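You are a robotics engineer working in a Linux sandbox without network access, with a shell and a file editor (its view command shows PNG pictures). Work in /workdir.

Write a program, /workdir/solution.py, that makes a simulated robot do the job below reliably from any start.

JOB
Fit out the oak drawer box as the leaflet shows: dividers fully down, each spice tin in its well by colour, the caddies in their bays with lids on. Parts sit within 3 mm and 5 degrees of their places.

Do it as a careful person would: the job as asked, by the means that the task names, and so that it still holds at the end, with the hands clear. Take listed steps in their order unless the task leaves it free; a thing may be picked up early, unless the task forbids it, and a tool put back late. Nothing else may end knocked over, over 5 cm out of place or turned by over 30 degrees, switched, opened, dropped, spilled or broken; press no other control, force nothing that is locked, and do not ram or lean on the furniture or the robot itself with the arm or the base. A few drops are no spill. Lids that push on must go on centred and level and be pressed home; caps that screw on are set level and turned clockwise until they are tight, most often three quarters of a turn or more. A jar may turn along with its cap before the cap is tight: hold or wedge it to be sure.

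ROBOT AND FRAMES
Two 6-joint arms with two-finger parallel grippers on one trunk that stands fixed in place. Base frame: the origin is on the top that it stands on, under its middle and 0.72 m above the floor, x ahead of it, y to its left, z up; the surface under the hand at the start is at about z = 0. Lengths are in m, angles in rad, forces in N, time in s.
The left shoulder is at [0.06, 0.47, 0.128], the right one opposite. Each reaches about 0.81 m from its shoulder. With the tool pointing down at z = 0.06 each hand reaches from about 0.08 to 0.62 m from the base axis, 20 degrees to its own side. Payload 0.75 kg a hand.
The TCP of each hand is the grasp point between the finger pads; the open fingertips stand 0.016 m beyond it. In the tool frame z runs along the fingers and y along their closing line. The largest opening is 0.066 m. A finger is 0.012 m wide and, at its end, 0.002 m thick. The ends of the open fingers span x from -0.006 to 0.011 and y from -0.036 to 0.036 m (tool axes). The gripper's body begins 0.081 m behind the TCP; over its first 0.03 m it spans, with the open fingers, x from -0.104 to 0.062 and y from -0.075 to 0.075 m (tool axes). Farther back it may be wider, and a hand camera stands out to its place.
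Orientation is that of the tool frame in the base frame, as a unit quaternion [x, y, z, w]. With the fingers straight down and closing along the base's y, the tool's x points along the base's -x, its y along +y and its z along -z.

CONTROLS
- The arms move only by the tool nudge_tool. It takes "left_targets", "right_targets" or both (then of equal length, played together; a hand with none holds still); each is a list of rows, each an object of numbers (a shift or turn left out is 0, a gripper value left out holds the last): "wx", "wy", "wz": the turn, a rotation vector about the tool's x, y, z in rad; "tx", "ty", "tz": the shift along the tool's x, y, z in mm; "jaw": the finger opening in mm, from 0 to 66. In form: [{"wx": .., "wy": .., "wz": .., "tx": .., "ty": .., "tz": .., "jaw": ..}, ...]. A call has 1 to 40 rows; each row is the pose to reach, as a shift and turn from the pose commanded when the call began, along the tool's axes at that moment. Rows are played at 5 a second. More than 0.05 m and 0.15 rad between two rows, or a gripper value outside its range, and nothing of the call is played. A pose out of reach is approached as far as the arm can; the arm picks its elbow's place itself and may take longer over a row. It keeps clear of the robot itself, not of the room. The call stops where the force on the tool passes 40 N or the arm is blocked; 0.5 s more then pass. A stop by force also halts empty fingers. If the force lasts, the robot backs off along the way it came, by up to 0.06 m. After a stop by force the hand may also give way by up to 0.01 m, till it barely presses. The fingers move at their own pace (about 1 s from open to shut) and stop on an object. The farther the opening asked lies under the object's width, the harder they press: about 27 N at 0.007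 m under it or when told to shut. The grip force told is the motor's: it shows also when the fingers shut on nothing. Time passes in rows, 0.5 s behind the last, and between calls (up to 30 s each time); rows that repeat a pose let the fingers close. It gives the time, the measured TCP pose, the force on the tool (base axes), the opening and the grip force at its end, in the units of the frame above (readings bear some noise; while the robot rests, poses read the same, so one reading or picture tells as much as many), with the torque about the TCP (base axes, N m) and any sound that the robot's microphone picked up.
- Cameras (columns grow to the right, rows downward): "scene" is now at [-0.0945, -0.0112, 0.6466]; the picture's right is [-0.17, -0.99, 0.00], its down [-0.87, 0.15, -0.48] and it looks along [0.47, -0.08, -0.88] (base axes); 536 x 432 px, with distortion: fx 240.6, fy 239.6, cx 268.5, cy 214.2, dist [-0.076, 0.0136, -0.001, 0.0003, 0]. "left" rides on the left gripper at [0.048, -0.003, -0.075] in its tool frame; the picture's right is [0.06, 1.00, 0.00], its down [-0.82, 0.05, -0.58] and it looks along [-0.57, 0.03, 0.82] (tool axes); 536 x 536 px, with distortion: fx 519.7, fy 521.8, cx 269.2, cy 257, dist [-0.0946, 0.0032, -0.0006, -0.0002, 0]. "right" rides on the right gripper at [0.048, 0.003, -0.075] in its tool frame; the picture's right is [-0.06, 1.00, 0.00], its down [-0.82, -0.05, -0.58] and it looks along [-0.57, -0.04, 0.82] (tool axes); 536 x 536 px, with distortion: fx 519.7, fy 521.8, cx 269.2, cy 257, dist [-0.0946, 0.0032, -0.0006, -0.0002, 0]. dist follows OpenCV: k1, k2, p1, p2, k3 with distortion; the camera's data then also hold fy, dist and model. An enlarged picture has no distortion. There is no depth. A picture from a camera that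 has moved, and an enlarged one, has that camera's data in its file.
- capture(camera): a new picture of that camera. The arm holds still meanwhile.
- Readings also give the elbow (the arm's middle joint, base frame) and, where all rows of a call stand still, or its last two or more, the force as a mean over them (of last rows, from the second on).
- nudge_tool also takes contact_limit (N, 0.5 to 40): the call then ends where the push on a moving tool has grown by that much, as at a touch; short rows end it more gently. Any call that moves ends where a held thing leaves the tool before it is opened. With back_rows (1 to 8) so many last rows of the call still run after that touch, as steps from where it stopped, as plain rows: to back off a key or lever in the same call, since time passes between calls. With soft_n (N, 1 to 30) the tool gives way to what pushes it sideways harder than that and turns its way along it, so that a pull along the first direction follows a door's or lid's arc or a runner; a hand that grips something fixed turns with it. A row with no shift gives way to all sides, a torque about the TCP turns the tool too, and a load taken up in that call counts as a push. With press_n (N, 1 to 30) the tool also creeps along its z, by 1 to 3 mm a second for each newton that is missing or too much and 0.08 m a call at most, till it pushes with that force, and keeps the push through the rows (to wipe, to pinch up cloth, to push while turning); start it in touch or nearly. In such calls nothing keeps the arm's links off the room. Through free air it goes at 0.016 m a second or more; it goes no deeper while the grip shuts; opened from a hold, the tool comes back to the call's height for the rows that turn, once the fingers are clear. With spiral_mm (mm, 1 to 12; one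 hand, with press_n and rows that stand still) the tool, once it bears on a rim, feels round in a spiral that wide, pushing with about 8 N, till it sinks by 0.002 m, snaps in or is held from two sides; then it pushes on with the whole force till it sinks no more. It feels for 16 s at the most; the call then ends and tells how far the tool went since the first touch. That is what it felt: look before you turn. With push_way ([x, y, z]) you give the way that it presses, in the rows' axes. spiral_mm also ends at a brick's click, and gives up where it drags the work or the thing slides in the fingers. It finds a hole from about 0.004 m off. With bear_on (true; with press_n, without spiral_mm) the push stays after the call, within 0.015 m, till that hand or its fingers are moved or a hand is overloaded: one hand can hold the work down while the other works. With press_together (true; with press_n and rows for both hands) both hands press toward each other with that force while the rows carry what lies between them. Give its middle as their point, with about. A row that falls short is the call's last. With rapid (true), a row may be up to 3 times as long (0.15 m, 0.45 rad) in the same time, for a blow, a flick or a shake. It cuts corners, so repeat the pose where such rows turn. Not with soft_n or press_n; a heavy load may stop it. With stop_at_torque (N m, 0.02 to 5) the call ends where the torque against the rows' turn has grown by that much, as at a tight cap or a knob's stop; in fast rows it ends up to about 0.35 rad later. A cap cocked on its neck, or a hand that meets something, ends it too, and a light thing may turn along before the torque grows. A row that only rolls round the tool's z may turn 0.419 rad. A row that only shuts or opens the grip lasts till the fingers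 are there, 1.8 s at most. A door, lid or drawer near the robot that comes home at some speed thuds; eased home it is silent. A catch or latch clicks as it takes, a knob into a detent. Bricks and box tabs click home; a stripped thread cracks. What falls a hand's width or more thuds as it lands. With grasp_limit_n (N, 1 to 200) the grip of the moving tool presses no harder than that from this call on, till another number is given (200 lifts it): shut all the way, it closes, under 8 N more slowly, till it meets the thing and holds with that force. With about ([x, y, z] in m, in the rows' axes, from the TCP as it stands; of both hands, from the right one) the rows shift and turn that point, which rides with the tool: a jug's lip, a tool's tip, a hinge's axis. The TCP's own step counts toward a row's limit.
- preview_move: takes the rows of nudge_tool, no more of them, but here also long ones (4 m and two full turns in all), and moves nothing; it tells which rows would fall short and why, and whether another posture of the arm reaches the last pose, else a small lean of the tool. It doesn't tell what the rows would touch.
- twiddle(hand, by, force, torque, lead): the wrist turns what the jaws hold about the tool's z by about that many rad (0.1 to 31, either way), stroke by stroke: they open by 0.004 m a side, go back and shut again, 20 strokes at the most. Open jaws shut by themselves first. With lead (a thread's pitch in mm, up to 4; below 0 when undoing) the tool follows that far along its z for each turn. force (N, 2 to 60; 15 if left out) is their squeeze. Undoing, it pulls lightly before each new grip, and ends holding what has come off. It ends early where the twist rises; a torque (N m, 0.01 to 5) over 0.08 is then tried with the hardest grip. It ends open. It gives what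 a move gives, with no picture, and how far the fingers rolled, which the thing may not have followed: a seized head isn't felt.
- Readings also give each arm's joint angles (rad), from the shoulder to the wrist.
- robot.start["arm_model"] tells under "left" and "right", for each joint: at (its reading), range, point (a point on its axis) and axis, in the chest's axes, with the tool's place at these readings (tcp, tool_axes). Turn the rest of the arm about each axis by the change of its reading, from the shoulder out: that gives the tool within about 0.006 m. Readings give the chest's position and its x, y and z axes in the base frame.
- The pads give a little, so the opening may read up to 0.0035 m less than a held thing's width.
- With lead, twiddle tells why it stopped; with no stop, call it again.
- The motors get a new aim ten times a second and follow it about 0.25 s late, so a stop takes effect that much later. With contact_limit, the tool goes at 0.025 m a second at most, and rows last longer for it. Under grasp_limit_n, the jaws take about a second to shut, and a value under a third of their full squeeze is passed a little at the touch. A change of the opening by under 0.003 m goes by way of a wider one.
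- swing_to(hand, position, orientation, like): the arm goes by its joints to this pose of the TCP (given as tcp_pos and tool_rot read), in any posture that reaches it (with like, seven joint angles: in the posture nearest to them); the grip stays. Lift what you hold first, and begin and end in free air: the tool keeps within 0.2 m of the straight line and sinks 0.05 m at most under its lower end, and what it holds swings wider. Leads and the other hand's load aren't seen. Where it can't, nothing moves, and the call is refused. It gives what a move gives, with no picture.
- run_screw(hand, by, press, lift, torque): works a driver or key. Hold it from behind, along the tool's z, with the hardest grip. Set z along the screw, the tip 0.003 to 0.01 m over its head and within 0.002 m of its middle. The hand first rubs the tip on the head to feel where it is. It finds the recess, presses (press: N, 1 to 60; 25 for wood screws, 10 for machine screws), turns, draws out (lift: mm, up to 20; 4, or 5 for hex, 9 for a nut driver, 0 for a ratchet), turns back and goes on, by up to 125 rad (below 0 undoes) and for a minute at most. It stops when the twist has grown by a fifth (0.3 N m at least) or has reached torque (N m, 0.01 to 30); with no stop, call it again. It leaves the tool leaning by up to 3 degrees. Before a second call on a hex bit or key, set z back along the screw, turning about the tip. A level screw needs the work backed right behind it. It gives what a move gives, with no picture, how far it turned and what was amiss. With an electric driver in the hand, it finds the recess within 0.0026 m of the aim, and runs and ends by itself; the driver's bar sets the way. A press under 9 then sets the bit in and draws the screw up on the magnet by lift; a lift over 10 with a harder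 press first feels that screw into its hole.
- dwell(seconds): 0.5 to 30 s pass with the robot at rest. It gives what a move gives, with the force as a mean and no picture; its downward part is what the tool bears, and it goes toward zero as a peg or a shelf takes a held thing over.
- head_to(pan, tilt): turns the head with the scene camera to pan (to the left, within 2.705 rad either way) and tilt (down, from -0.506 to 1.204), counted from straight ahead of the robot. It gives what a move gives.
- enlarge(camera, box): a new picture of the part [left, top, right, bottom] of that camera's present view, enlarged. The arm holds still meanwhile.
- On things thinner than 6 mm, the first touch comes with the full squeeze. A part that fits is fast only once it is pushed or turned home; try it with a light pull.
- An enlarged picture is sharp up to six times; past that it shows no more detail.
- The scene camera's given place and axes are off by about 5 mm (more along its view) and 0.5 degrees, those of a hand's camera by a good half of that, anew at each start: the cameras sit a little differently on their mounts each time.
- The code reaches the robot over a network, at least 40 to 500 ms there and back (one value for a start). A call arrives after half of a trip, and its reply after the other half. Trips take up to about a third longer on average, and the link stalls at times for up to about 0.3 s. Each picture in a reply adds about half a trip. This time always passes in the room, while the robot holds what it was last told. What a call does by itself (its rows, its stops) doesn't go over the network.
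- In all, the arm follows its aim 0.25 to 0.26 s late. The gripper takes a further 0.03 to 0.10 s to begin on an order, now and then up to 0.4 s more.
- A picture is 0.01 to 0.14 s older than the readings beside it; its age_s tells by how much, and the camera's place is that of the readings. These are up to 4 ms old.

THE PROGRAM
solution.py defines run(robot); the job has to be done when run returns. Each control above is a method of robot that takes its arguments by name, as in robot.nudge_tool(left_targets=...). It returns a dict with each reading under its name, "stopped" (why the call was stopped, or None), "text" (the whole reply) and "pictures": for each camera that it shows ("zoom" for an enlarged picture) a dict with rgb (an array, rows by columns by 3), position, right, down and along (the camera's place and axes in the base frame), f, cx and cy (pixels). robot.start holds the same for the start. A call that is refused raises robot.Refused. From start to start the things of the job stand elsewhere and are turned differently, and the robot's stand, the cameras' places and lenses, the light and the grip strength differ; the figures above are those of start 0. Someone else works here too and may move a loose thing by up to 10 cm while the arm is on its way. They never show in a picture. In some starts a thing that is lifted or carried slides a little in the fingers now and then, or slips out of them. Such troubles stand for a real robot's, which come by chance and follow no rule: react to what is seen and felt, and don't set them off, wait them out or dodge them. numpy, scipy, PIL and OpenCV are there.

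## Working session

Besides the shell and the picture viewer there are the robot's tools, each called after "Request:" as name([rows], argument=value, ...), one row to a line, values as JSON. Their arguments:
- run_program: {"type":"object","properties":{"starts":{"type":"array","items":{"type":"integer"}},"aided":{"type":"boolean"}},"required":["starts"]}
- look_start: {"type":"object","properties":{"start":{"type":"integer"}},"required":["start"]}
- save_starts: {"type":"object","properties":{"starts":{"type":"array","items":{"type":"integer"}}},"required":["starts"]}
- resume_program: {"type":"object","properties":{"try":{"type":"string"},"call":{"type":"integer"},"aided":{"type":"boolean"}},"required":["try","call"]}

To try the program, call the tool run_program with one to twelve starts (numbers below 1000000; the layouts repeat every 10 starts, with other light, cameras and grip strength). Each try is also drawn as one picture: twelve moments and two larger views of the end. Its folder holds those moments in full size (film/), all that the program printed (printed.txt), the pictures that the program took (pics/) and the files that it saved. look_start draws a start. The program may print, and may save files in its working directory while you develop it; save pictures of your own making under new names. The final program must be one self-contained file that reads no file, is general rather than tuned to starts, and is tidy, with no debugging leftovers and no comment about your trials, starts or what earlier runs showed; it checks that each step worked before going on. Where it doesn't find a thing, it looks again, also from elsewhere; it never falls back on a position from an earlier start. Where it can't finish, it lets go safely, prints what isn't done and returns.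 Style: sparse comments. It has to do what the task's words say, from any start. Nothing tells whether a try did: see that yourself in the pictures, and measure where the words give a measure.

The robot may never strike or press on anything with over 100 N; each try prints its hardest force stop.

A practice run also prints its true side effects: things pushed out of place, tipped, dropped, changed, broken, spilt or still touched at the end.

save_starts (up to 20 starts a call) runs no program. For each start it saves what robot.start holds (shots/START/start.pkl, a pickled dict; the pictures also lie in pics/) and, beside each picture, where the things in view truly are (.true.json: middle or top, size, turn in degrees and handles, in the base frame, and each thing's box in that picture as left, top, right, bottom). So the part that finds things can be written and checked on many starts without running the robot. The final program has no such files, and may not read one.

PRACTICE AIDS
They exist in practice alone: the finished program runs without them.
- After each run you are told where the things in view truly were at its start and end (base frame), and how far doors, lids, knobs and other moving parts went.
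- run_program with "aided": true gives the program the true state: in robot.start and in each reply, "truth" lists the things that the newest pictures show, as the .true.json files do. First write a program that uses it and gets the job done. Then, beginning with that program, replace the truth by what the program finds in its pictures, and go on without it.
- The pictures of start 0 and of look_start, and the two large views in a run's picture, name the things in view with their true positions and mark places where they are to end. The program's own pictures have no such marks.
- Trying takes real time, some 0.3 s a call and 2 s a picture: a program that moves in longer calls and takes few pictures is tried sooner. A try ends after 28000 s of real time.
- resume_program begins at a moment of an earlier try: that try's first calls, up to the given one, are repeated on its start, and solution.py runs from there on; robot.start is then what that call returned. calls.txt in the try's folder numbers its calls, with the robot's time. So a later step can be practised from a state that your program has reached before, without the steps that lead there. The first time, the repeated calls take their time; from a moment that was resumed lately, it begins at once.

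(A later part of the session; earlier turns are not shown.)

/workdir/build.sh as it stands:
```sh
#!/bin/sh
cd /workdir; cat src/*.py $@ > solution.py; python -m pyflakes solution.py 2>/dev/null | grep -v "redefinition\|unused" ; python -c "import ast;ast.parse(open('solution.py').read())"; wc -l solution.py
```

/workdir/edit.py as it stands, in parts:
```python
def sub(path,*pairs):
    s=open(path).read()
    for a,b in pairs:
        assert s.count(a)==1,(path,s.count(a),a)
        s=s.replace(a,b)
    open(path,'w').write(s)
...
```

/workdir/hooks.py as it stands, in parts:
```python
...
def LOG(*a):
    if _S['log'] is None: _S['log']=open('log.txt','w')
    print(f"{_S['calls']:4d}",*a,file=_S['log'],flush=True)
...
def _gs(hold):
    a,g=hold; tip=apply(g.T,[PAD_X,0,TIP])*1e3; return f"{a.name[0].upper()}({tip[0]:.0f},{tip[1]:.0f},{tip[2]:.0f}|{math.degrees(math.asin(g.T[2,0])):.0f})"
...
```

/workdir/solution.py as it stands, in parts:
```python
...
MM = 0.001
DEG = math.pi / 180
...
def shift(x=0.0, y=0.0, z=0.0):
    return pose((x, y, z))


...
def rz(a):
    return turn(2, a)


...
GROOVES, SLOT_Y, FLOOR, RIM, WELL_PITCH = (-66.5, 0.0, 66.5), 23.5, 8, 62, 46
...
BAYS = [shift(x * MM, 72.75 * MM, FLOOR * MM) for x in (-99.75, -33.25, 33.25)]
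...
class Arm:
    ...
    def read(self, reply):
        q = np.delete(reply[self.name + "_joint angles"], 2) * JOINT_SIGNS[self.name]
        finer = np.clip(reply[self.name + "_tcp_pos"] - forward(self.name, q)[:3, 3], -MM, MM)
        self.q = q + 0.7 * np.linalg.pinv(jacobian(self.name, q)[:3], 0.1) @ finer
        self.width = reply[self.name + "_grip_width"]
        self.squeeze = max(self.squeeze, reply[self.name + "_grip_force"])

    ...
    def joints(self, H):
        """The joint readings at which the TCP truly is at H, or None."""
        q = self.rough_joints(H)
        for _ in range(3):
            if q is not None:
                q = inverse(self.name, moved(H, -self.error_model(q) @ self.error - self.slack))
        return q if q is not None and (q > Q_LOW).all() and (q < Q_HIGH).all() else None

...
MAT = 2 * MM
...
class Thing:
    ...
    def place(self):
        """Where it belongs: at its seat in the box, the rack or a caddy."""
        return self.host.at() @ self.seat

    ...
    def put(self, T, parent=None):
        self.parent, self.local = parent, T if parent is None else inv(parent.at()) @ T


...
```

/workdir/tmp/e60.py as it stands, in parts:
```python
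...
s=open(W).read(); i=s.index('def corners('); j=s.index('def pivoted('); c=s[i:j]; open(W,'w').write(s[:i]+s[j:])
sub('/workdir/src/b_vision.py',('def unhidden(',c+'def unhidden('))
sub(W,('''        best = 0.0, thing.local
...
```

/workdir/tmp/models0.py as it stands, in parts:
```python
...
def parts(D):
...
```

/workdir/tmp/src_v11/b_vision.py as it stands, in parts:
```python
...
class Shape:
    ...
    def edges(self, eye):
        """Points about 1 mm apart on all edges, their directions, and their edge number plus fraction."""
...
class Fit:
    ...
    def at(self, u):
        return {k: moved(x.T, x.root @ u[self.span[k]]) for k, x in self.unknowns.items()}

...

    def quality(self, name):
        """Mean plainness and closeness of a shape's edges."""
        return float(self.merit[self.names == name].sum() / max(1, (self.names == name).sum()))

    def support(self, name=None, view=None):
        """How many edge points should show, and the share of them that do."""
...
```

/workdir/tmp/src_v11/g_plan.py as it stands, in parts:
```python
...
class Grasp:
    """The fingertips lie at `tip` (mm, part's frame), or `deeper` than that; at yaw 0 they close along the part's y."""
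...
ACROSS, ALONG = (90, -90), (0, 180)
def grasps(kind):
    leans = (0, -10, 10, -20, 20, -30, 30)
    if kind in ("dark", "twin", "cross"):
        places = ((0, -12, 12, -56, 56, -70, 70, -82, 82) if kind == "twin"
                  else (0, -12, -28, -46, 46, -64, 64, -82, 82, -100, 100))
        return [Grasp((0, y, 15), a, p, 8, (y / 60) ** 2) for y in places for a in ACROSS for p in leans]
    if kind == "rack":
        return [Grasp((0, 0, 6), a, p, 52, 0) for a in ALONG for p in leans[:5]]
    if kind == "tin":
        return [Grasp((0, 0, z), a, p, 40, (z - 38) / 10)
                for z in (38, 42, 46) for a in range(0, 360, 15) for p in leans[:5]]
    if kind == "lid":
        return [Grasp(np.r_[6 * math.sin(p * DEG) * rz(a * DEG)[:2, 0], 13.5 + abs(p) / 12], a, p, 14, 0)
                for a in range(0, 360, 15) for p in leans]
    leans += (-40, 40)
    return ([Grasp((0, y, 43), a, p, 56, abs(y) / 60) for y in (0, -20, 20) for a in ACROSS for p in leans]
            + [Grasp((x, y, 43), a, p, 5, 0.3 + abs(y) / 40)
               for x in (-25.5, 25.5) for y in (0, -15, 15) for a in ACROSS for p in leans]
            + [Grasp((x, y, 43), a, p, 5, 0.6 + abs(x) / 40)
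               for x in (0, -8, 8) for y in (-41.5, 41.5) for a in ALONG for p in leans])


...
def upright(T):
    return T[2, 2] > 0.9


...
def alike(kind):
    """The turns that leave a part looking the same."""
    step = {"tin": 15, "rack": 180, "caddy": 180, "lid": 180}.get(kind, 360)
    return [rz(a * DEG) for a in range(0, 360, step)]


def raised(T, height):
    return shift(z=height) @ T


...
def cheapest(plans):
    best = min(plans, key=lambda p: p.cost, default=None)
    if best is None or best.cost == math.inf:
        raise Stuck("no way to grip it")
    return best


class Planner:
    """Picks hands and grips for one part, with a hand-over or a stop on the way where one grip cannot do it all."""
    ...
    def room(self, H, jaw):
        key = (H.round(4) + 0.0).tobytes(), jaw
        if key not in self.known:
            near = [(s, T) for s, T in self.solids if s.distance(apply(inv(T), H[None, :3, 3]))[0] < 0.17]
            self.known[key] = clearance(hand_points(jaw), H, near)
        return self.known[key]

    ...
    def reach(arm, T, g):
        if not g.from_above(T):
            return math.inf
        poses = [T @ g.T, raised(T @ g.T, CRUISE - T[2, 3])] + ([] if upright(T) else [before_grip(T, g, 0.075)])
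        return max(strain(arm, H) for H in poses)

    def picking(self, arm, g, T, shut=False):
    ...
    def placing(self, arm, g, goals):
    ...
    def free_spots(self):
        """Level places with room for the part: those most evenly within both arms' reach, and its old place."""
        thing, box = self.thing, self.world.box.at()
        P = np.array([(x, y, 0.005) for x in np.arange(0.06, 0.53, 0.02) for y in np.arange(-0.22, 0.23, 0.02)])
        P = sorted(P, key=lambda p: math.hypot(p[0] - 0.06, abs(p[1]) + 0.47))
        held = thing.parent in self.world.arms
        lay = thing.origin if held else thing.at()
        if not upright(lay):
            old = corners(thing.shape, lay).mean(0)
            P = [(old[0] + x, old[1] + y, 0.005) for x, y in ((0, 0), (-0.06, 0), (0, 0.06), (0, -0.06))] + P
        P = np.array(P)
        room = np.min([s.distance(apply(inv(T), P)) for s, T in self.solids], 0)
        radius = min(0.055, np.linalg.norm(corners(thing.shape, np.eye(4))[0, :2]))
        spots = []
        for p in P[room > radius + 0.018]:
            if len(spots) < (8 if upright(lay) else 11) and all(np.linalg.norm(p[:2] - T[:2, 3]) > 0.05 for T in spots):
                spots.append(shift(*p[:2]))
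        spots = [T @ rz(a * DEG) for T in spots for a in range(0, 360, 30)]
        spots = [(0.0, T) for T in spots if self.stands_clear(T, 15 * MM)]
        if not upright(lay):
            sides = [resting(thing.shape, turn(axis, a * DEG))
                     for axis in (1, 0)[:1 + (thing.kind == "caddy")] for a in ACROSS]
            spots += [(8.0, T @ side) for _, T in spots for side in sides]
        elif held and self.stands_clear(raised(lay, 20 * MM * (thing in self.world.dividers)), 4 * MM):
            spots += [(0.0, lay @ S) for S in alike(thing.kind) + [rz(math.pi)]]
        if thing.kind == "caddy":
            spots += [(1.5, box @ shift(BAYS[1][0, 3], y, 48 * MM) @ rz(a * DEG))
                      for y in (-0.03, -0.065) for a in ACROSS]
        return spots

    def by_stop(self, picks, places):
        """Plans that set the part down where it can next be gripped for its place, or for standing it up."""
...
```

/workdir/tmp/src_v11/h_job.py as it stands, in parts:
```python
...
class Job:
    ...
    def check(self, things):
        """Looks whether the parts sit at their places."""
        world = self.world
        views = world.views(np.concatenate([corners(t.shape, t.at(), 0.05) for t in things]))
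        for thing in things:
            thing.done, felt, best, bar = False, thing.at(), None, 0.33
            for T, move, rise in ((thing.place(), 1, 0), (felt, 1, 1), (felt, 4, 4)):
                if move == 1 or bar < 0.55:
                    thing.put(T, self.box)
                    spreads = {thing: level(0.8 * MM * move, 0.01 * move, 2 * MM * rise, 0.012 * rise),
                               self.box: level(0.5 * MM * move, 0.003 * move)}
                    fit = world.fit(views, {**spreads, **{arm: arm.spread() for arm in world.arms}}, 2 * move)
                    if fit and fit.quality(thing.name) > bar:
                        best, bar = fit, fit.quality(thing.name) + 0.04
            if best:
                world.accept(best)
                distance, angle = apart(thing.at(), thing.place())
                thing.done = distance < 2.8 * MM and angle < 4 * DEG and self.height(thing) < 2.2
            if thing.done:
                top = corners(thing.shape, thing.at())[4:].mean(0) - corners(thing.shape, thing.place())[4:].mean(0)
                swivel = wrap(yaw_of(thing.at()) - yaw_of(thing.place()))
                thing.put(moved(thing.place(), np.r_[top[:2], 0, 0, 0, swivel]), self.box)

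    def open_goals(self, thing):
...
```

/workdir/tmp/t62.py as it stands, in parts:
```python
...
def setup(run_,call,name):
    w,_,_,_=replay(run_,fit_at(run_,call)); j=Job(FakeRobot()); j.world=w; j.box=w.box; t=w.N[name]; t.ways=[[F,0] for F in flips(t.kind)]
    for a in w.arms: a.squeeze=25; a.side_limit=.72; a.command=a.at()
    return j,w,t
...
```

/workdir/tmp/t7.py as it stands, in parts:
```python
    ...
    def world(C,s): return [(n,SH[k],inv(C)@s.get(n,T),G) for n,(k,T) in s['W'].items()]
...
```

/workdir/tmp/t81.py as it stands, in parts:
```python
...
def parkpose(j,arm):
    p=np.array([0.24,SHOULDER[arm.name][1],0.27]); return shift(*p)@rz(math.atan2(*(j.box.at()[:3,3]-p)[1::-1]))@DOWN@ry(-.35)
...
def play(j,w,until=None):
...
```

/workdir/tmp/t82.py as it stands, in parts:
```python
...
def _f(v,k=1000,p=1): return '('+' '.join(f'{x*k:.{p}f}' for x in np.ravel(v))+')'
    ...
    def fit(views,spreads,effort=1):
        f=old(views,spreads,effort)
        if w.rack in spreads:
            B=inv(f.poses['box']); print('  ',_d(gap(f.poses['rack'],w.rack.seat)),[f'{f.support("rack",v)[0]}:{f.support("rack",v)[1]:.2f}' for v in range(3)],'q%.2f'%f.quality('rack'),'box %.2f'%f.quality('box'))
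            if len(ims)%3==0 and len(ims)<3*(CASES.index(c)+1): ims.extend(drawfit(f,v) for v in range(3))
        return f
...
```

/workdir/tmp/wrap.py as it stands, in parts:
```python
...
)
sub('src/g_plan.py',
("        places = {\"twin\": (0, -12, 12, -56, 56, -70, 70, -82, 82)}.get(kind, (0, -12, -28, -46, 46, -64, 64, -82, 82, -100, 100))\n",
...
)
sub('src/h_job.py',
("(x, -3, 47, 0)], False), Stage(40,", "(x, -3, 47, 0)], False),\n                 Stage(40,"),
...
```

```bash
cd /workdir && python - <<'EOF'
from edit import *
sub('src/h_job.py',
('''            thing.done, felt, best, bar = False, thing.at(), None, 0.33
''','''            thing.done, felt, best, bar, least = False, thing.at(), None, 0.33, 0.0
'''),
('''                    if fit and fit.quality(thing.name) > bar:
                        best, bar = fit, fit.quality(thing.name) + 0.04
''','''                    if fit and fit.quality(thing.name) > bar and fit.explained(thing.name) > least:
                        best, bar, least = fit, fit.quality(thing.name) + 0.04, 1.15 * fit.explained(thing.name)
'''))
sub('src/b_vision.py',('''    def quality(self, name):
        """Mean plainness and closeness of a shape's edges."""
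        return float(self.merit[self.names == name].sum() / max(1, (self.names == name).sum()))
''','''    def explained(self, name):
        """Summed plainness and closeness of a shape's edges; unlike the mean, it gains nothing by hiding faint ones."""
        return float(self.merit[self.names == name].sum())

    def quality(self, name):
        return self.explained(name) / max(1, self.support(name)[0])
'''))
sub('src/g_plan.py',('''        if thing.kind == "caddy":
            spots += [(1.5, box @ shift(BAYS[1][0, 3], y, 48 * MM) @ rz(a * DEG))
                      for y in (-0.03, -0.065) for a in ACROSS]
''','''        if thing.kind == "caddy" or (upright(lay) and thing not in self.world.dividers):
            spots += [(1.5 if thing.kind == "caddy" else 5.0, box @ T) for T in box_spots(thing.kind)]
'''),
('''def raised(T, height):
''','''def box_spots(kind):
    """Where a part can wait in the box: a tin in an empty bay, the others across the dividers."""
    if kind == "tin":
        return [shift(bay[0, 3], -0.05, FLOOR * MM) @ S for bay in BAYS for S in alike(kind)[::2]]
    x = 0.0 if kind == "rack" else BAYS[1][0, 3]
    return [shift(x, y, 48 * MM) @ rz(a * DEG) for y in (-0.03, -0.065) for a in ACROSS]


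def raised(T, height):
'''),
('those most evenly within both arms\' reach, and its old place."""','within both arms\' reach, at its old place or in the box."""'))
EOF
./build.sh; awk 'length>120' solution.py; export OMP_NUM_THREADS=1; python tmp/t82.py | grep -E "True|False"; python tmp/t81.py 33 34; python tmp/t81.py 22 23
cat > tmp/t84.py <<'EOF'
import sys; sys.argv=['x','0']; exec(open('/workdir/tmp/t81.py').read())
for s,x,y,yaw in ((27,.344,-.084,92),(23,.35,-.02,95),(22,.36,-.01,85),(29,.27,0,100)):
    j,w=setup(s); w.box.put(shift(x,y,MAT)@rz(yaw*DEG)@shift(y=-.025))
    for a in w.arms: a.q=a.joints(parkpose(j,a)); a.command=a.at(); a.width=.066
    print(s,x,y,yaw,play(j,w),flush=True)
EOF
python tmp/t84.py
cat > force_stop.py <<'EOF'
_plan=Planner.plan
def _forced(s,goals):
    t=s.thing
    if t.name in('rack','black tin','red tin','lid 1') and not t.stops and t.parent is None:
        G=[(h,seat@S) for h,seat in goals for S in alike(t.kind)]
        picks={h:c for h in s.holds for c in [s.picking(*h,t.at())] if c<math.inf}
        s.free_spots=lambda:[(0,s.world.box.at()@T) for T in box_spots(t.kind)]
        P=cheapest(s.by_stop(picks,{h:s.placing(*h,G) for h in s.holds})); LOG('PLAN FORCED',t.name,_gs(P.first),_f(P.stop[:3,3],p=0),P.cost); return P
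    return _plan(s,goals)
Planner.plan=_forced
EOF
./build.sh hooks.py force_stop.py
```

```text
2574 solution.py
   True
   True
   True
   True
33 [262. -16.] 86 rack:S; yellow tin:S; red tin:S 26s
22 [265. -15.] 3 black tin:S/20 27s
27 0.344 -0.084 92 ['red tin: FAIL no way to grip it [ 460. -352.] NOTDONE']
23 0.35 -0.02 95 ['rack:S', 'green tin:S', 'yellow tin:S', 'red tin:S']
22 0.36 -0.01 85 ['rack:S', 'black tin:S', 'white tin:S', 'green tin:S', 'yellow tin:S', 'red tin:S']
29 0.27 0 100 ['rack:S', 'yellow tin:S', 'red tin:S']
2693 solution.py
```

```bash
cd /workdir && cat > tmp/t85.py <<'EOF'
import sys; sys.argv=['x','0']; exec(open('/workdir/tmp/t81.py').read())
j,w=setup(27); w.box.put(shift(.344,-.084,MAT)@rz(92*DEG)@shift(y=-.025))
t=w.tins[4]
for x in w.parts[:w.parts.index(t)]: x.host,x.seat=j.open_goals(x)[0]; x.put(x.place(),w.box); x.done=True
P=Planner(w,t); G=[(h,seat@S) for h,seat in j.open_goals(t) for S in alike('tin')]; print((G[0][0].at()@G[0][1])[:3,3])
for a in w.arms:
    print(a.name,'place',min(P.placing(*h,G)[0] for h in P.holds if h[0] is a),'pick',min(P.picking(*h,t.at()) for h in P.holds if h[0] is a), 'reach',min(P.reach(a,G[0][0].at()@G[0][1],h[1]) for h in P.holds if h[0] is a))
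    for T in box_spots('tin')[::12]: print('  ',(w.box.at()@T)[:3,3],min(P.picking(*h,w.box.at()@T) for h in P.holds if h[0] is a))
EOF
export OMP_NUM_THREADS=1; python tmp/t85.py
```

```text
[0.46 0.02 0.01]
left place inf pick inf reach 0.03998525076946423
   [ 0.42 -0.18  0.01] inf
   [ 0.42 -0.11  0.01] inf
   [ 0.42 -0.05  0.01] 0.6327327955494099
right place inf pick 8.950176976741276e-07 reach inf
   [ 0.42 -0.18  0.01] 0.007819126014373977
   [ 0.42 -0.11  0.01] 0.002468301379804129
   [ 0.42 -0.05  0.01] 0.0017854987754890265
```

```bash
cd /workdir && cat >> tmp/t85.py <<'EOF'
T=G[0][0].at()@G[0][1]; a=w.arms[0]
for z in (38,42,46,50):
  for p in (0,5,10,15,20,25):
    r=[(P.room(T@g.T,g.loose),y) for y in range(0,360,15) for s in (-1,1) for g in [Grasp((0,0,z),y,s*p,40,0)] if P.reach(a,T,g)<math.inf]
    print(z,p,len(r),max(r,default=None))
EOF
export OMP_NUM_THREADS=1; python tmp/t85.py | tail -24
```

```text
38 0 0 None
38 5 0 None
38 10 0 None
38 15 7 (-0.003390713697752768, 225)
38 20 11 (-0.0029851351351351577, 90)
38 25 14 (-0.0031434309143662928, 270)
42 0 0 None
42 5 0 None
42 10 0 None
42 15 7 (-0.0022962553406868013, 225)
42 20 11 (-0.0012544479081130259, 90)
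42 25 14 (-0.002257980529557562, 270)
46 0 0 None
46 5 0 None
46 10 0 None
46 15 5 (-0.0008208924520866852, 60)
46 20 10 (-0.001089427671881687, 60)
46 25 14 (-0.000992857142857167, 270)
50 0 0 None
50 5 0 None
50 10 0 None
50 15 4 (0.001244765560270972, 60)
50 20 10 (0.0010897891854522116, 60)
50 25 14 (0.0007132576540209325, 90)
```

```bash
cd /workdir && python - <<'EOF'
from edit import *
sub('src/g_plan.py',('''        return [Grasp((0, 0, z), a, p, 40, (z - 38) / 10)
                for z in (38, 42, 46) for a in range(0, 360, 15) for p in leans[:5]]
''','''        return [Grasp((0, 0, z), a, p, 40, cost) for z, cost in ((38, 0), (42, 0.4), (46, 0.8), (50, 10))
                for a in range(0, 360, 15) for p in leans[:5]]
'''))
EOF
export OMP_NUM_THREADS=1; python tmp/t84.py; cat >> force_stop.py <<'EOF'
_init=Planner.__init__
def _init2(s,world,thing):
    _init(s,world,thing)
    if thing.name in('green tin',) and not thing.troubles: s.holds=[h for h in s.holds if h[1].cost>10.2]
Planner.__init__=_init2
EOF
./build.sh hooks.py force_stop.py
```

```text
27 0.344 -0.084 92 ['red tin:S']
23 0.35 -0.02 95 ['rack:S', 'green tin:S', 'yellow tin:S', 'red tin:S']
22 0.36 -0.01 85 ['rack:S', 'black tin:S', 'white tin:S', 'green tin:S', 'yellow tin:S', 'red tin:S']
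29 0.27 0 100 ['rack:S', 'yellow tin:S', 'red tin:S']
2698 solution.py
```

Request:
run_program(starts=[533,534,538,539], aided=true)

```text
start 533: the program ran to its end; ended at 1679 s after 700 calls; force stops 0; side effects: none; picture: runs/042_start533/film.png
truly, at the start (base frame, m): oak drawer box middle [0.342, -0.033, 0.039], turned -92.0 degrees; dark grooved divider middle [0.355, 0.195, 0.026], turned -90.0 degrees; twin slot divider middle [0.355, 0.235, 0.026], turned 0.0 degrees; cross divider middle [0.355, 0.315, 0.026], turned -90.0 degrees; cross divider middle [0.355, 0.275, 0.026], turned -90.0 degrees; dark spice rack middle [0.342, -0.234, 0.011], turned -90.0 degrees; red paprika tin middle [0.477, -0.386, 0.03], turned -110.0 degrees; yellow turmeric tin middle [0.228, -0.407, 0.03], turned 117.0 degrees; green oregano tin middle [0.407, -0.343, 0.03], turned 69.0 degrees; white salt tin middle [0.385, -0.441, 0.03], turned 127.0 degrees; black pepper tin middle [0.309, -0.345, 0.03], turned -121.0 degrees; oak caddy middle [0.349, 0.39, 0.027], turned 136.0 degrees; caddy lid middle [0.466, -0.478, 0.013], turned 168.0 degrees; oak caddy middle [0.235, 0.512, 0.027], turned 178.0 degrees; caddy lid middle [0.484, -0.584, 0.013], turned 87.0 degrees; oak caddy middle [0.393, 0.529, 0.027], turned -166.0 degrees
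truly, at the end (base frame, m): oak drawer box middle [0.342, -0.033, 0.039], turned -92.0 degrees; dark grooved divider middle [0.314, -0.098, 0.03], turned -92.0 degrees; twin slot divider middle [0.342, 0.001, 0.03], turned -92.0 degrees; cross divider middle [0.317, -0.032, 0.03], turned -92.0 degrees; cross divider middle [0.319, 0.035, 0.03], turned -92.0 degrees; dark spice rack middle [0.314, -0.131, 0.021], turned -91.0 degrees; red paprika tin middle [0.223, -0.128, 0.04], turned -81.0 degrees; yellow turmeric tin middle [0.269, -0.129, 0.04], turned -125.0 degrees; green oregano tin middle [0.314, -0.13, 0.04], turned 67.0 degrees; white salt tin middle [0.361, -0.132, 0.04], turned -100.0 degrees; black pepper tin middle [0.406, -0.134, 0.04], turned -153.0 degrees; oak caddy middle [0.389, -0.068, 0.037], turned -92.0 degrees; caddy lid middle [0.392, 0.064, 0.071], turned -92.0 degrees; oak caddy middle [0.392, 0.001, 0.037], turned 88.0 degrees; caddy lid middle [0.389, -0.067, 0.071], turned 88.0 degrees; oak caddy middle [0.393, 0.065, 0.037], turned 88.0 degrees
red tin: stopped in row 8 (right hand): the held thing left the tool
caddy 1: the grip missed
lid 1: it is not where it was
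The drawer box is fitted out.
real 1770 robot 1657 pics 298 calls 700

start 534: the program ran to its end; ended at 1518 s after 677 calls; force stops 0; side effects: none; picture: runs/042_start534/film.png
truly, at the start (base frame, m): oak drawer box middle [0.314, -0.133, 0.039], turned -1.0 degrees; dark grooved divider middle [0.355, 0.095, 0.026], turned -90.0 degrees; twin slot divider middle [0.355, 0.135, 0.026], turned 0.0 degrees; cross divider middle [0.355, 0.215, 0.026], turned -90.0 degrees; cross divider middle [0.355, 0.175, 0.026], turned -90.0 degrees; dark spice rack middle [0.355, -0.335, 0.011], turned -90.0 degrees; red paprika tin middle [0.394, -0.416, 0.03], turned -173.0 degrees; yellow turmeric tin middle [0.117, -0.355, 0.03], turned -90.0 degrees; green oregano tin middle [0.228, -0.444, 0.03], turned 81.0 degrees; white salt tin middle [0.302, -0.556, 0.03], turned 68.0 degrees; black pepper tin middle [0.187, -0.376, 0.03], turned -43.0 degrees; oak caddy middle [0.56, 0.291, 0.027], turned -136.0 degrees; caddy lid middle [0.448, -0.486, 0.013], turned -86.0 degrees; oak caddy middle [0.406, 0.321, 0.027], turned 55.0 degrees; caddy lid middle [0.438, -0.621, 0.013], turned -91.0 degrees; oak caddy middle [0.203, 0.381, 0.027], turned 146.0 degrees
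truly, at the end (base frame, m): oak drawer box middle [0.314, -0.133, 0.039], turned -1.0 degrees; dark grooved divider middle [0.38, -0.16, 0.03], turned -1.0 degrees; twin slot divider middle [0.28, -0.135, 0.03], turned -1.0 degrees; cross divider middle [0.313, -0.159, 0.03], turned -1.0 degrees; cross divider middle [0.247, -0.157, 0.03], turned -1.0 degrees; dark spice rack middle [0.414, -0.16, 0.021], turned 179.0 degrees; red paprika tin middle [0.412, -0.251, 0.04], turned -85.0 degrees; yellow turmeric tin middle [0.413, -0.206, 0.04], turned -136.0 degrees; green oregano tin middle [0.414, -0.161, 0.04], turned 5.0 degrees; white salt tin middle [0.415, -0.114, 0.04], turned 82.0 degrees; black pepper tin middle [0.416, -0.068, 0.04], turned -59.0 degrees; oak caddy middle [0.283, -0.085, 0.037], turned 178.0 degrees; caddy lid middle [0.349, -0.086, 0.071], turned 179.0 degrees; oak caddy middle [0.215, -0.085, 0.037], turned -1.0 degrees; caddy lid middle [0.282, -0.085, 0.071], turned 178.0 degrees; oak caddy middle [0.349, -0.086, 0.037], turned 179.0 degrees
The drawer box is fitted out.
real 1664 robot 1498 pics 276 calls 677

start 538: the program ran to its end; ended at 1492 s after 671 calls; force stops 0; side effects: none; picture: runs/042_start538/film.png
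truly, at the start (base frame, m): oak drawer box middle [0.35, -0.123, 0.039], turned 174.0 degrees; dark grooved divider middle [0.355, 0.095, 0.026], turned -90.0 degrees; twin slot divider middle [0.355, 0.135, 0.026], turned 0.0 degrees; cross divider middle [0.355, 0.215, 0.026], turned -90.0 degrees; cross divider middle [0.355, 0.175, 0.026], turned -90.0 degrees; dark spice rack middle [0.347, -0.35, 0.011], turned -88.0 degrees; red paprika tin middle [0.443, -0.422, 0.03], turned -104.0 degrees; yellow turmeric tin middle [0.162, -0.36, 0.03], turned -43.0 degrees; green oregano tin middle [0.368, -0.456, 0.03], turned -85.0 degrees; white salt tin middle [0.327, -0.565, 0.03], turned 139.0 degrees; black pepper tin middle [0.249, -0.481, 0.03], turned 9.0 degrees; oak caddy middle [0.085, 0.297, 0.027], turned 6.0 degrees; caddy lid middle [0.424, -0.549, 0.013], turned 158.0 degrees; oak caddy middle [0.597, 0.25, 0.027], turned 44.0 degrees; caddy lid middle [0.452, -0.672, 0.013], turned 155.0 degrees; oak caddy middle [0.455, 0.315, 0.027], turned 5.0 degrees
truly, at the end (base frame, m): oak drawer box middle [0.35, -0.123, 0.039], turned 174.0 degrees; dark grooved divider middle [0.286, -0.091, 0.03], turned 174.0 degrees; twin slot divider middle [0.383, -0.124, 0.03], turned 174.0 degrees; cross divider middle [0.418, -0.104, 0.03], turned 174.0 degrees; cross divider middle [0.352, -0.097, 0.03], turned 174.0 degrees; dark spice rack middle [0.253, -0.087, 0.021], turned 174.0 degrees; red paprika tin middle [0.261, 0.004, 0.04], turned -20.0 degrees; yellow turmeric tin middle [0.257, -0.042, 0.04], turned -49.0 degrees; green oregano tin middle [0.253, -0.088, 0.04], turned -45.0 degrees; white salt tin middle [0.247, -0.134, 0.04], turned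 -152.0 degrees; black pepper tin middle [0.243, -0.179, 0.04], turned 96.0 degrees; oak caddy middle [0.312, -0.167, 0.037], turned -6.0 degrees; caddy lid middle [0.378, -0.172, 0.071], turned 174.0 degrees; oak caddy middle [0.378, -0.172, 0.037], turned -6.0 degrees; caddy lid middle [0.444, -0.179, 0.071], turned -7.0 degrees; oak caddy middle [0.444, -0.179, 0.037], turned 174.0 degrees
The drawer box is fitted out.
real 1612 robot 1472 pics 266 calls 671

start 539: the program ran to its end; ended at 1459 s after 692 calls; force stops 0; side effects: none; picture: runs/042_start539/film.png
truly, at the start (base frame, m): oak drawer box middle [0.282, -0.008, 0.039], turned -77.0 degrees; dark grooved divider middle [0.355, 0.195, 0.026], turned -90.0 degrees; twin slot divider middle [0.355, 0.235, 0.026], turned 0.0 degrees; cross divider middle [0.355, 0.315, 0.026], turned -90.0 degrees; cross divider middle [0.355, 0.275, 0.026], turned -90.0 degrees; dark spice rack middle [0.231, -0.243, 0.011], turned -87.0 degrees; red paprika tin middle [0.427, -0.317, 0.03], turned 14.0 degrees; yellow turmeric tin middle [0.221, -0.328, 0.03], turned 180.0 degrees; green oregano tin middle [0.359, -0.364, 0.03], turned -95.0 degrees; white salt tin middle [0.259, -0.402, 0.03], turned -87.0 degrees; black pepper tin middle [0.281, -0.329, 0.03], turned -92.0 degrees; oak caddy middle [0.479, 0.551, 0.027], turned 1.0 degrees; caddy lid middle [0.466, -0.419, 0.013], turned -89.0 degrees; oak caddy middle [0.559, -0.024, 0.027], turned -46.0 degrees; caddy lid middle [0.343, -0.547, 0.013], turned -137.0 degrees; oak caddy middle [0.251, 0.524, 0.027], turned 177.0 degrees
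truly, at the end (base frame, m): oak drawer box middle [0.282, -0.008, 0.039], turned -77.0 degrees; dark grooved divider middle [0.274, -0.079, 0.03], turned -77.0 degrees; twin slot divider middle [0.272, 0.024, 0.03], turned -76.0 degrees; cross divider middle [0.242, 0.051, 0.03], turned -77.0 degrees; cross divider middle [0.257, -0.013, 0.03], turned -77.0 degrees; dark spice rack middle [0.281, -0.11, 0.021], turned -77.0 degrees; red paprika tin middle [0.192, -0.13, 0.04], turned 57.0 degrees; yellow turmeric tin middle [0.236, -0.12, 0.04], turned -32.0 degrees; green oregano tin middle [0.28, -0.111, 0.04], turned -82.0 degrees; white salt tin middle [0.325, -0.101, 0.04], turned -133.0 degrees; black pepper tin middle [0.37, -0.09, 0.04], turned -139.0 degrees; oak caddy middle [0.306, 0.102, 0.037], turned -77.0 degrees; caddy lid middle [0.336, -0.028, 0.071], turned -76.0 degrees; oak caddy middle [0.336, -0.029, 0.037], turned -76.0 degrees; caddy lid middle [0.321, 0.037, 0.071], turned -77.0 degrees; oak caddy middle [0.321, 0.037, 0.037], turned 103.0 degrees
The drawer box is fitted out.
real 1639 robot 1439 pics 289 calls 692
```

```bash
cd /workdir && ./build.sh && for d in runs/042_*; do echo $d; sed -n '/PLAN FORCED rack/,$p' $d/log.txt | grep -E "PLAN|TROUBLE|BLOCKED|False|SOUND|STOPPED" | cut -c1-130; done
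```

```text
2574 solution.py
runs/042_start533
 237 PLAN FORCED rack R(0,0,6|-0) (281 -30 50) 2.817822629578767
 255 PLAN rack R(0,0,6|-0)   cost 0.7 0.0s real 622 robot 562
 288 PLAN FORCED black tin R(0,0,38|-0) (260 -63 10) 3.286396163902011
 305 PLAN black tin R(0,0,46|-10)   cost 1.6 4.9s real 771 robot 696
 331 PLAN white tin R(0,0,38|10)   cost 0.9 4.1s real 840 robot 758
 357 PLAN green tin R(0,0,50|20)   cost 10.7 2.8s real 900 robot 821
 383 PLAN yellow tin R(0,0,38|10)   cost 0.9 3.1s real 961 robot 882
 412 PLAN FORCED red tin R(0,0,38|-0) (260 -63 10) 3.406948809532194
 420 STOPPED stopped in row 8 (right hand): the held thing left the tool; the commanded pose is now the measured one
 420 TROUBLE red tin Dropped('stopped in row 8 (right hand): the held thing left the tool') ['(241 472 269)', '(477 -383 137)']
 429 PLAN FORCED red tin R(0,0,38|-0) (260 -63 10) 3.4069535435044918
 447 PLAN red tin R(0,0,46|10)   cost 1.8 8.5s real 1121 robot 1043
 473 PLAN caddy 1 L(0,-42,43|-0)   cost 1.7 1.7s real 1179 robot 1107
 480 TROUBLE caddy 1 Trouble('the grip missed') ['(398 492 59)', '(241 -470 270)']
 487 PLAN caddy 1 L(0,-42,43|-0)   cost 1.7 2.2s real 1205 robot 1139
 519 PLAN caddy 2 L(0,-42,43|-10)   cost 2.3 1.0s real 1283 robot 1218
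 552 PLAN caddy 3 L(0,-42,43|20)   cost 3.7 0.6s real 1367 robot 1294
 584 PLAN FORCED lid 1 R(0,0,13|-0) (247 4 50) 2.406240436715492
 588 TROUBLE lid 1 Lost('it is not where it was') ['(240 471 269)', '(562 -427 112)']
 596 PLAN FORCED lid 1 R(0,0,13|-0) (247 4 50) 2.363689096739831
 616 PLAN lid 1 L(0,0,13|-0)   cost 0.4 4.7s real 1549 robot 1463
 642 PLAN lid 2 R(0,0,13|-0)   cost 0.5 1.4s real 1618 robot 1527
 668 PLAN lid 3 R(2,-0,15|-20)   cost 0.9 0.7s real 1672 robot 1590
runs/042_start534
 213 PLAN FORCED rack R(0,0,6|-0) (314 -187 50) 2.3589514786599124
 230 PLAN rack R(0,0,6|-0)   cost 0.3 0.0s real 571 robot 503
 262 PLAN FORCED black tin R(0,0,38|10) (347 -208 10) 3.531371622950572
 279 PLAN black tin R(0,0,46|-10)   cost 1.8 4.3s real 692 robot 610
 305 PLAN white tin R(0,0,38|-20)   cost 1.4 3.7s real 748 robot 662
 331 PLAN green tin R(0,0,50|-20)   cost 11.1 3.7s real 812 robot 718
 361 PLAN yellow tin R(0,0,38|20)  STOP(120 -100 0) cost 7.5 8.4s real 885 robot 778
 379 PLAN yellow tin R(0,0,38|-20)   cost 1.4 4.3s real 928 robot 830
 408 PLAN FORCED red tin R(0,0,38|-0) (347 -208 10) 3.44300290151783
 425 PLAN red tin R(0,0,46|10)   cost 1.8 4.2s real 1036 robot 935
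 459 PLAN caddy 1 L(26,0,43|-10)   cost 1.9 1.4s real 1115 robot 1001
 491 PLAN caddy 2 L(0,20,43|-10)   cost 2.5 1.0s real 1184 robot 1072
 525 PLAN caddy 3 L(-26,0,43|10)  STOP(120 60 0) cost 2.9 4.7s real 1267 robot 1144
 543 PLAN caddy 3 R(-26,0,43|-0)   cost 0.7 1.6s real 1313 robot 1200
 573 PLAN FORCED lid 1 R(0,0,13|-0) (281 -187 50) 2.2822848153133375
 590 PLAN lid 1 R(1,1,14|10)   cost 0.3 4.2s real 1444 robot 1316
 615 PLAN lid 2 R(1,-0,14|10)   cost 0.4 2.5s real 1506 robot 1372
 644 PLAN lid 3 R(1,1,14|10)   cost 0.5 1.4s real 1577 robot 1438
runs/042_start538
 202 PLAN FORCED rack R(0,0,6|-0) (358 -59 50) 2.539118638128011
 219 PLAN rack R(0,0,6|-0)   cost 0.4 0.0s real 511 robot 449
 252 PLAN FORCED black tin R(0,0,38|-0) (327 -37 10) 3.0089039529922292
 271 PLAN black tin R(0,0,38|20)   cost 1.3 4.4s real 636 robot 564
 297 PLAN white tin R(0,0,38|20)   cost 0.7 3.7s real 700 robot 620
 323 PLAN green tin R(0,0,50|20)   cost 10.8 3.2s real 763 robot 680
 349 PLAN yellow tin R(0,0,38|20)   cost 0.8 4.2s real 826 robot 735
 375 PLAN FORCED red tin R(0,0,38|-0) (393 -43 10) 3.561041147020819
 393 PLAN red tin R(0,0,46|-20)   cost 1.9 3.9s real 927 robot 842
 419 PLAN caddy 1 L(0,0,43|-20)  STOP(120 -0 0) cost 2.8 6.2s real 987 robot 896
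 439 PLAN caddy 1 R(26,0,43|-0)   cost 0.7 3.6s real 1033 robot 954
 468 PLAN caddy 2 L(0,0,43|-0)  STOP(160 100 0) cost 3.0 5.2s real 1108 robot 1017
 485 PLAN caddy 2 R(0,-42,43|-0)   cost 1.2 2.7s real 1145 robot 1066
 516 PLAN caddy 3 L(0,0,43|30)  STOP(120 -0 0) cost 3.6 4.7s real 1214 robot 1134
 535 PLAN caddy 3 R(-26,0,43|-0)   cost 1.2 2.2s real 1259 robot 1189
 569 PLAN FORCED lid 1 R(0,0,13|-0) (391 -62 50) 2.2689916142003868
 589 PLAN lid 1 R(0,0,13|-0)   cost 0.3 3.8s real 1397 robot 1312
 614 PLAN lid 2 R(0,0,13|-0)   cost 0.3 2.5s real 1458 robot 1364
 639 PLAN lid 3 R(0,0,13|-0)   cost 0.5 1.5s real 1516 robot 1417
runs/042_start539
 209 PLAN FORCED rack R(0,0,6|-0) (226 -25 50) 2.8042397870791316
 227 PLAN rack R(0,0,6|-0)   cost 0.7 0.0s real 512 robot 441
 260 PLAN FORCED black tin R(0,0,38|-0) (199 3 10) 3.4400260351467136
 279 PLAN black tin R(0,0,46|-10)   cost 1.8 4.3s real 660 robot 566
 311 PLAN white tin R(0,0,42|-10)   cost 1.5 3.8s real 734 robot 627
 346 PLAN green tin R(0,0,50|20)   cost 10.8 2.5s real 812 robot 691
 380 PLAN yellow tin R(0,0,38|10)   cost 1.6 4.9s real 886 robot 754
 407 PLAN FORCED red tin R(0,0,38|-0) (215 -62 10) 3.26988674525579
 426 PLAN red tin R(0,0,46|10)   cost 1.6 4.8s real 988 robot 862
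 459 PLAN caddy 1 L(0,0,43|-0)   cost 0.8 3.9s real 1065 robot 924
 493 PLAN caddy 2 L(0,-42,43|-0)   cost 2.1 1.6s real 1142 robot 996
 522 PLAN caddy 3 R(0,20,43|-30)  STOP(60 -120 0) cost 3.6 2.4s real 1209 robot 1059
 543 PLAN caddy 3 R(-26,0,43|-0)   cost 0.7 1.9s real 1254 robot 1117
 579 PLAN FORCED lid 1 R(0,0,13|-0) (184 -0 50) 2.337953010360807
 597 PLAN lid 1 R(0,0,13|-0)   cost 0.4 4.4s real 1394 robot 1239
 626 PLAN lid 2 R(-1,0,14|-10)   cost 0.8 1.0s real 1463 robot 1299
 654 PLAN lid 3 R(3,-0,16|-30)   cost 1.3 0.5s real 1529 robot 1361
```

```bash
cd /workdir && ./build.sh && wc -l solution.py && cp solution.py tmp/solution_v12.py && rm -rf tmp/src_v12 && cp -r src tmp/src_v12 && python -c "import ast;ast.parse(open('solution.py').read());print('ok')" && grep -n "truth\|open(\|pickle\|imwrite\|savez" solution.py | head; cat tmp/end040.txt | head -3; cat tmp/meas.py
```

```text
2574 solution.py
2574 solution.py
ok
530 354 -122 -89 329 -189 352 -88 329 -122 328 -56 330 -223 239 -224 284 -224 331 -223 376 -221 423 -221 401 -87 401 -22 401 -22 402 -155 402 -154
531 364 -103 -93 336 -169 363 -70 338 -102 342 -36 333 -203 242 -198 288 -202 334 -203 380 -204 426 -206 417 -5 412 -71 412 -71 416 -5 409 -137
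532 306 -14 -87 284 -82 302 20 280 -15 277 51 287 -114 195 -120 241 -117 287 -114 333 -112 379 -109 355 -45 352 23 348 89 348 88 352 23
import numpy as np,sys,math
# box x y yaw | dark twin cross cross rack red yellow green white black caddy lid caddy lid caddy (x y, mm)
G={'dark':[(66.5,0)],'twin':[(-33.75,23.5)],'cross':[(0,0),(-66.5,0)],'rack':[(99.75,0)],'red':[(99.75,-92)],'yellow':[(99.75,-46)],'green':[(99.75,0)],'white':[(99.75,46)],'black':[(99.75,92)],'caddy':[(x,72.75) for x in(-99.75,-33.25,33.25)]}; G['lid']=G['caddy']
N='dark twin cross cross rack red yellow green white black caddy lid caddy lid caddy'.split()
for l in sys.stdin:
    v=list(map(float,l.split())); s,bx,by,a=v[:4]; a=math.radians(a); R=np.array([[math.cos(a),-math.sin(a)],[math.sin(a),math.cos(a)]])
    P=(np.reshape(v[4:],(-1,2))-(bx,by))@R+(0,25)
    d=[min(math.dist(p,g) for g in G[n]) for n,p in zip(N,P)]
    print(int(s),'max %.1f'%max(d),N[int(np.argmax(d))],' '.join('%.1f'%x for x in d))
```

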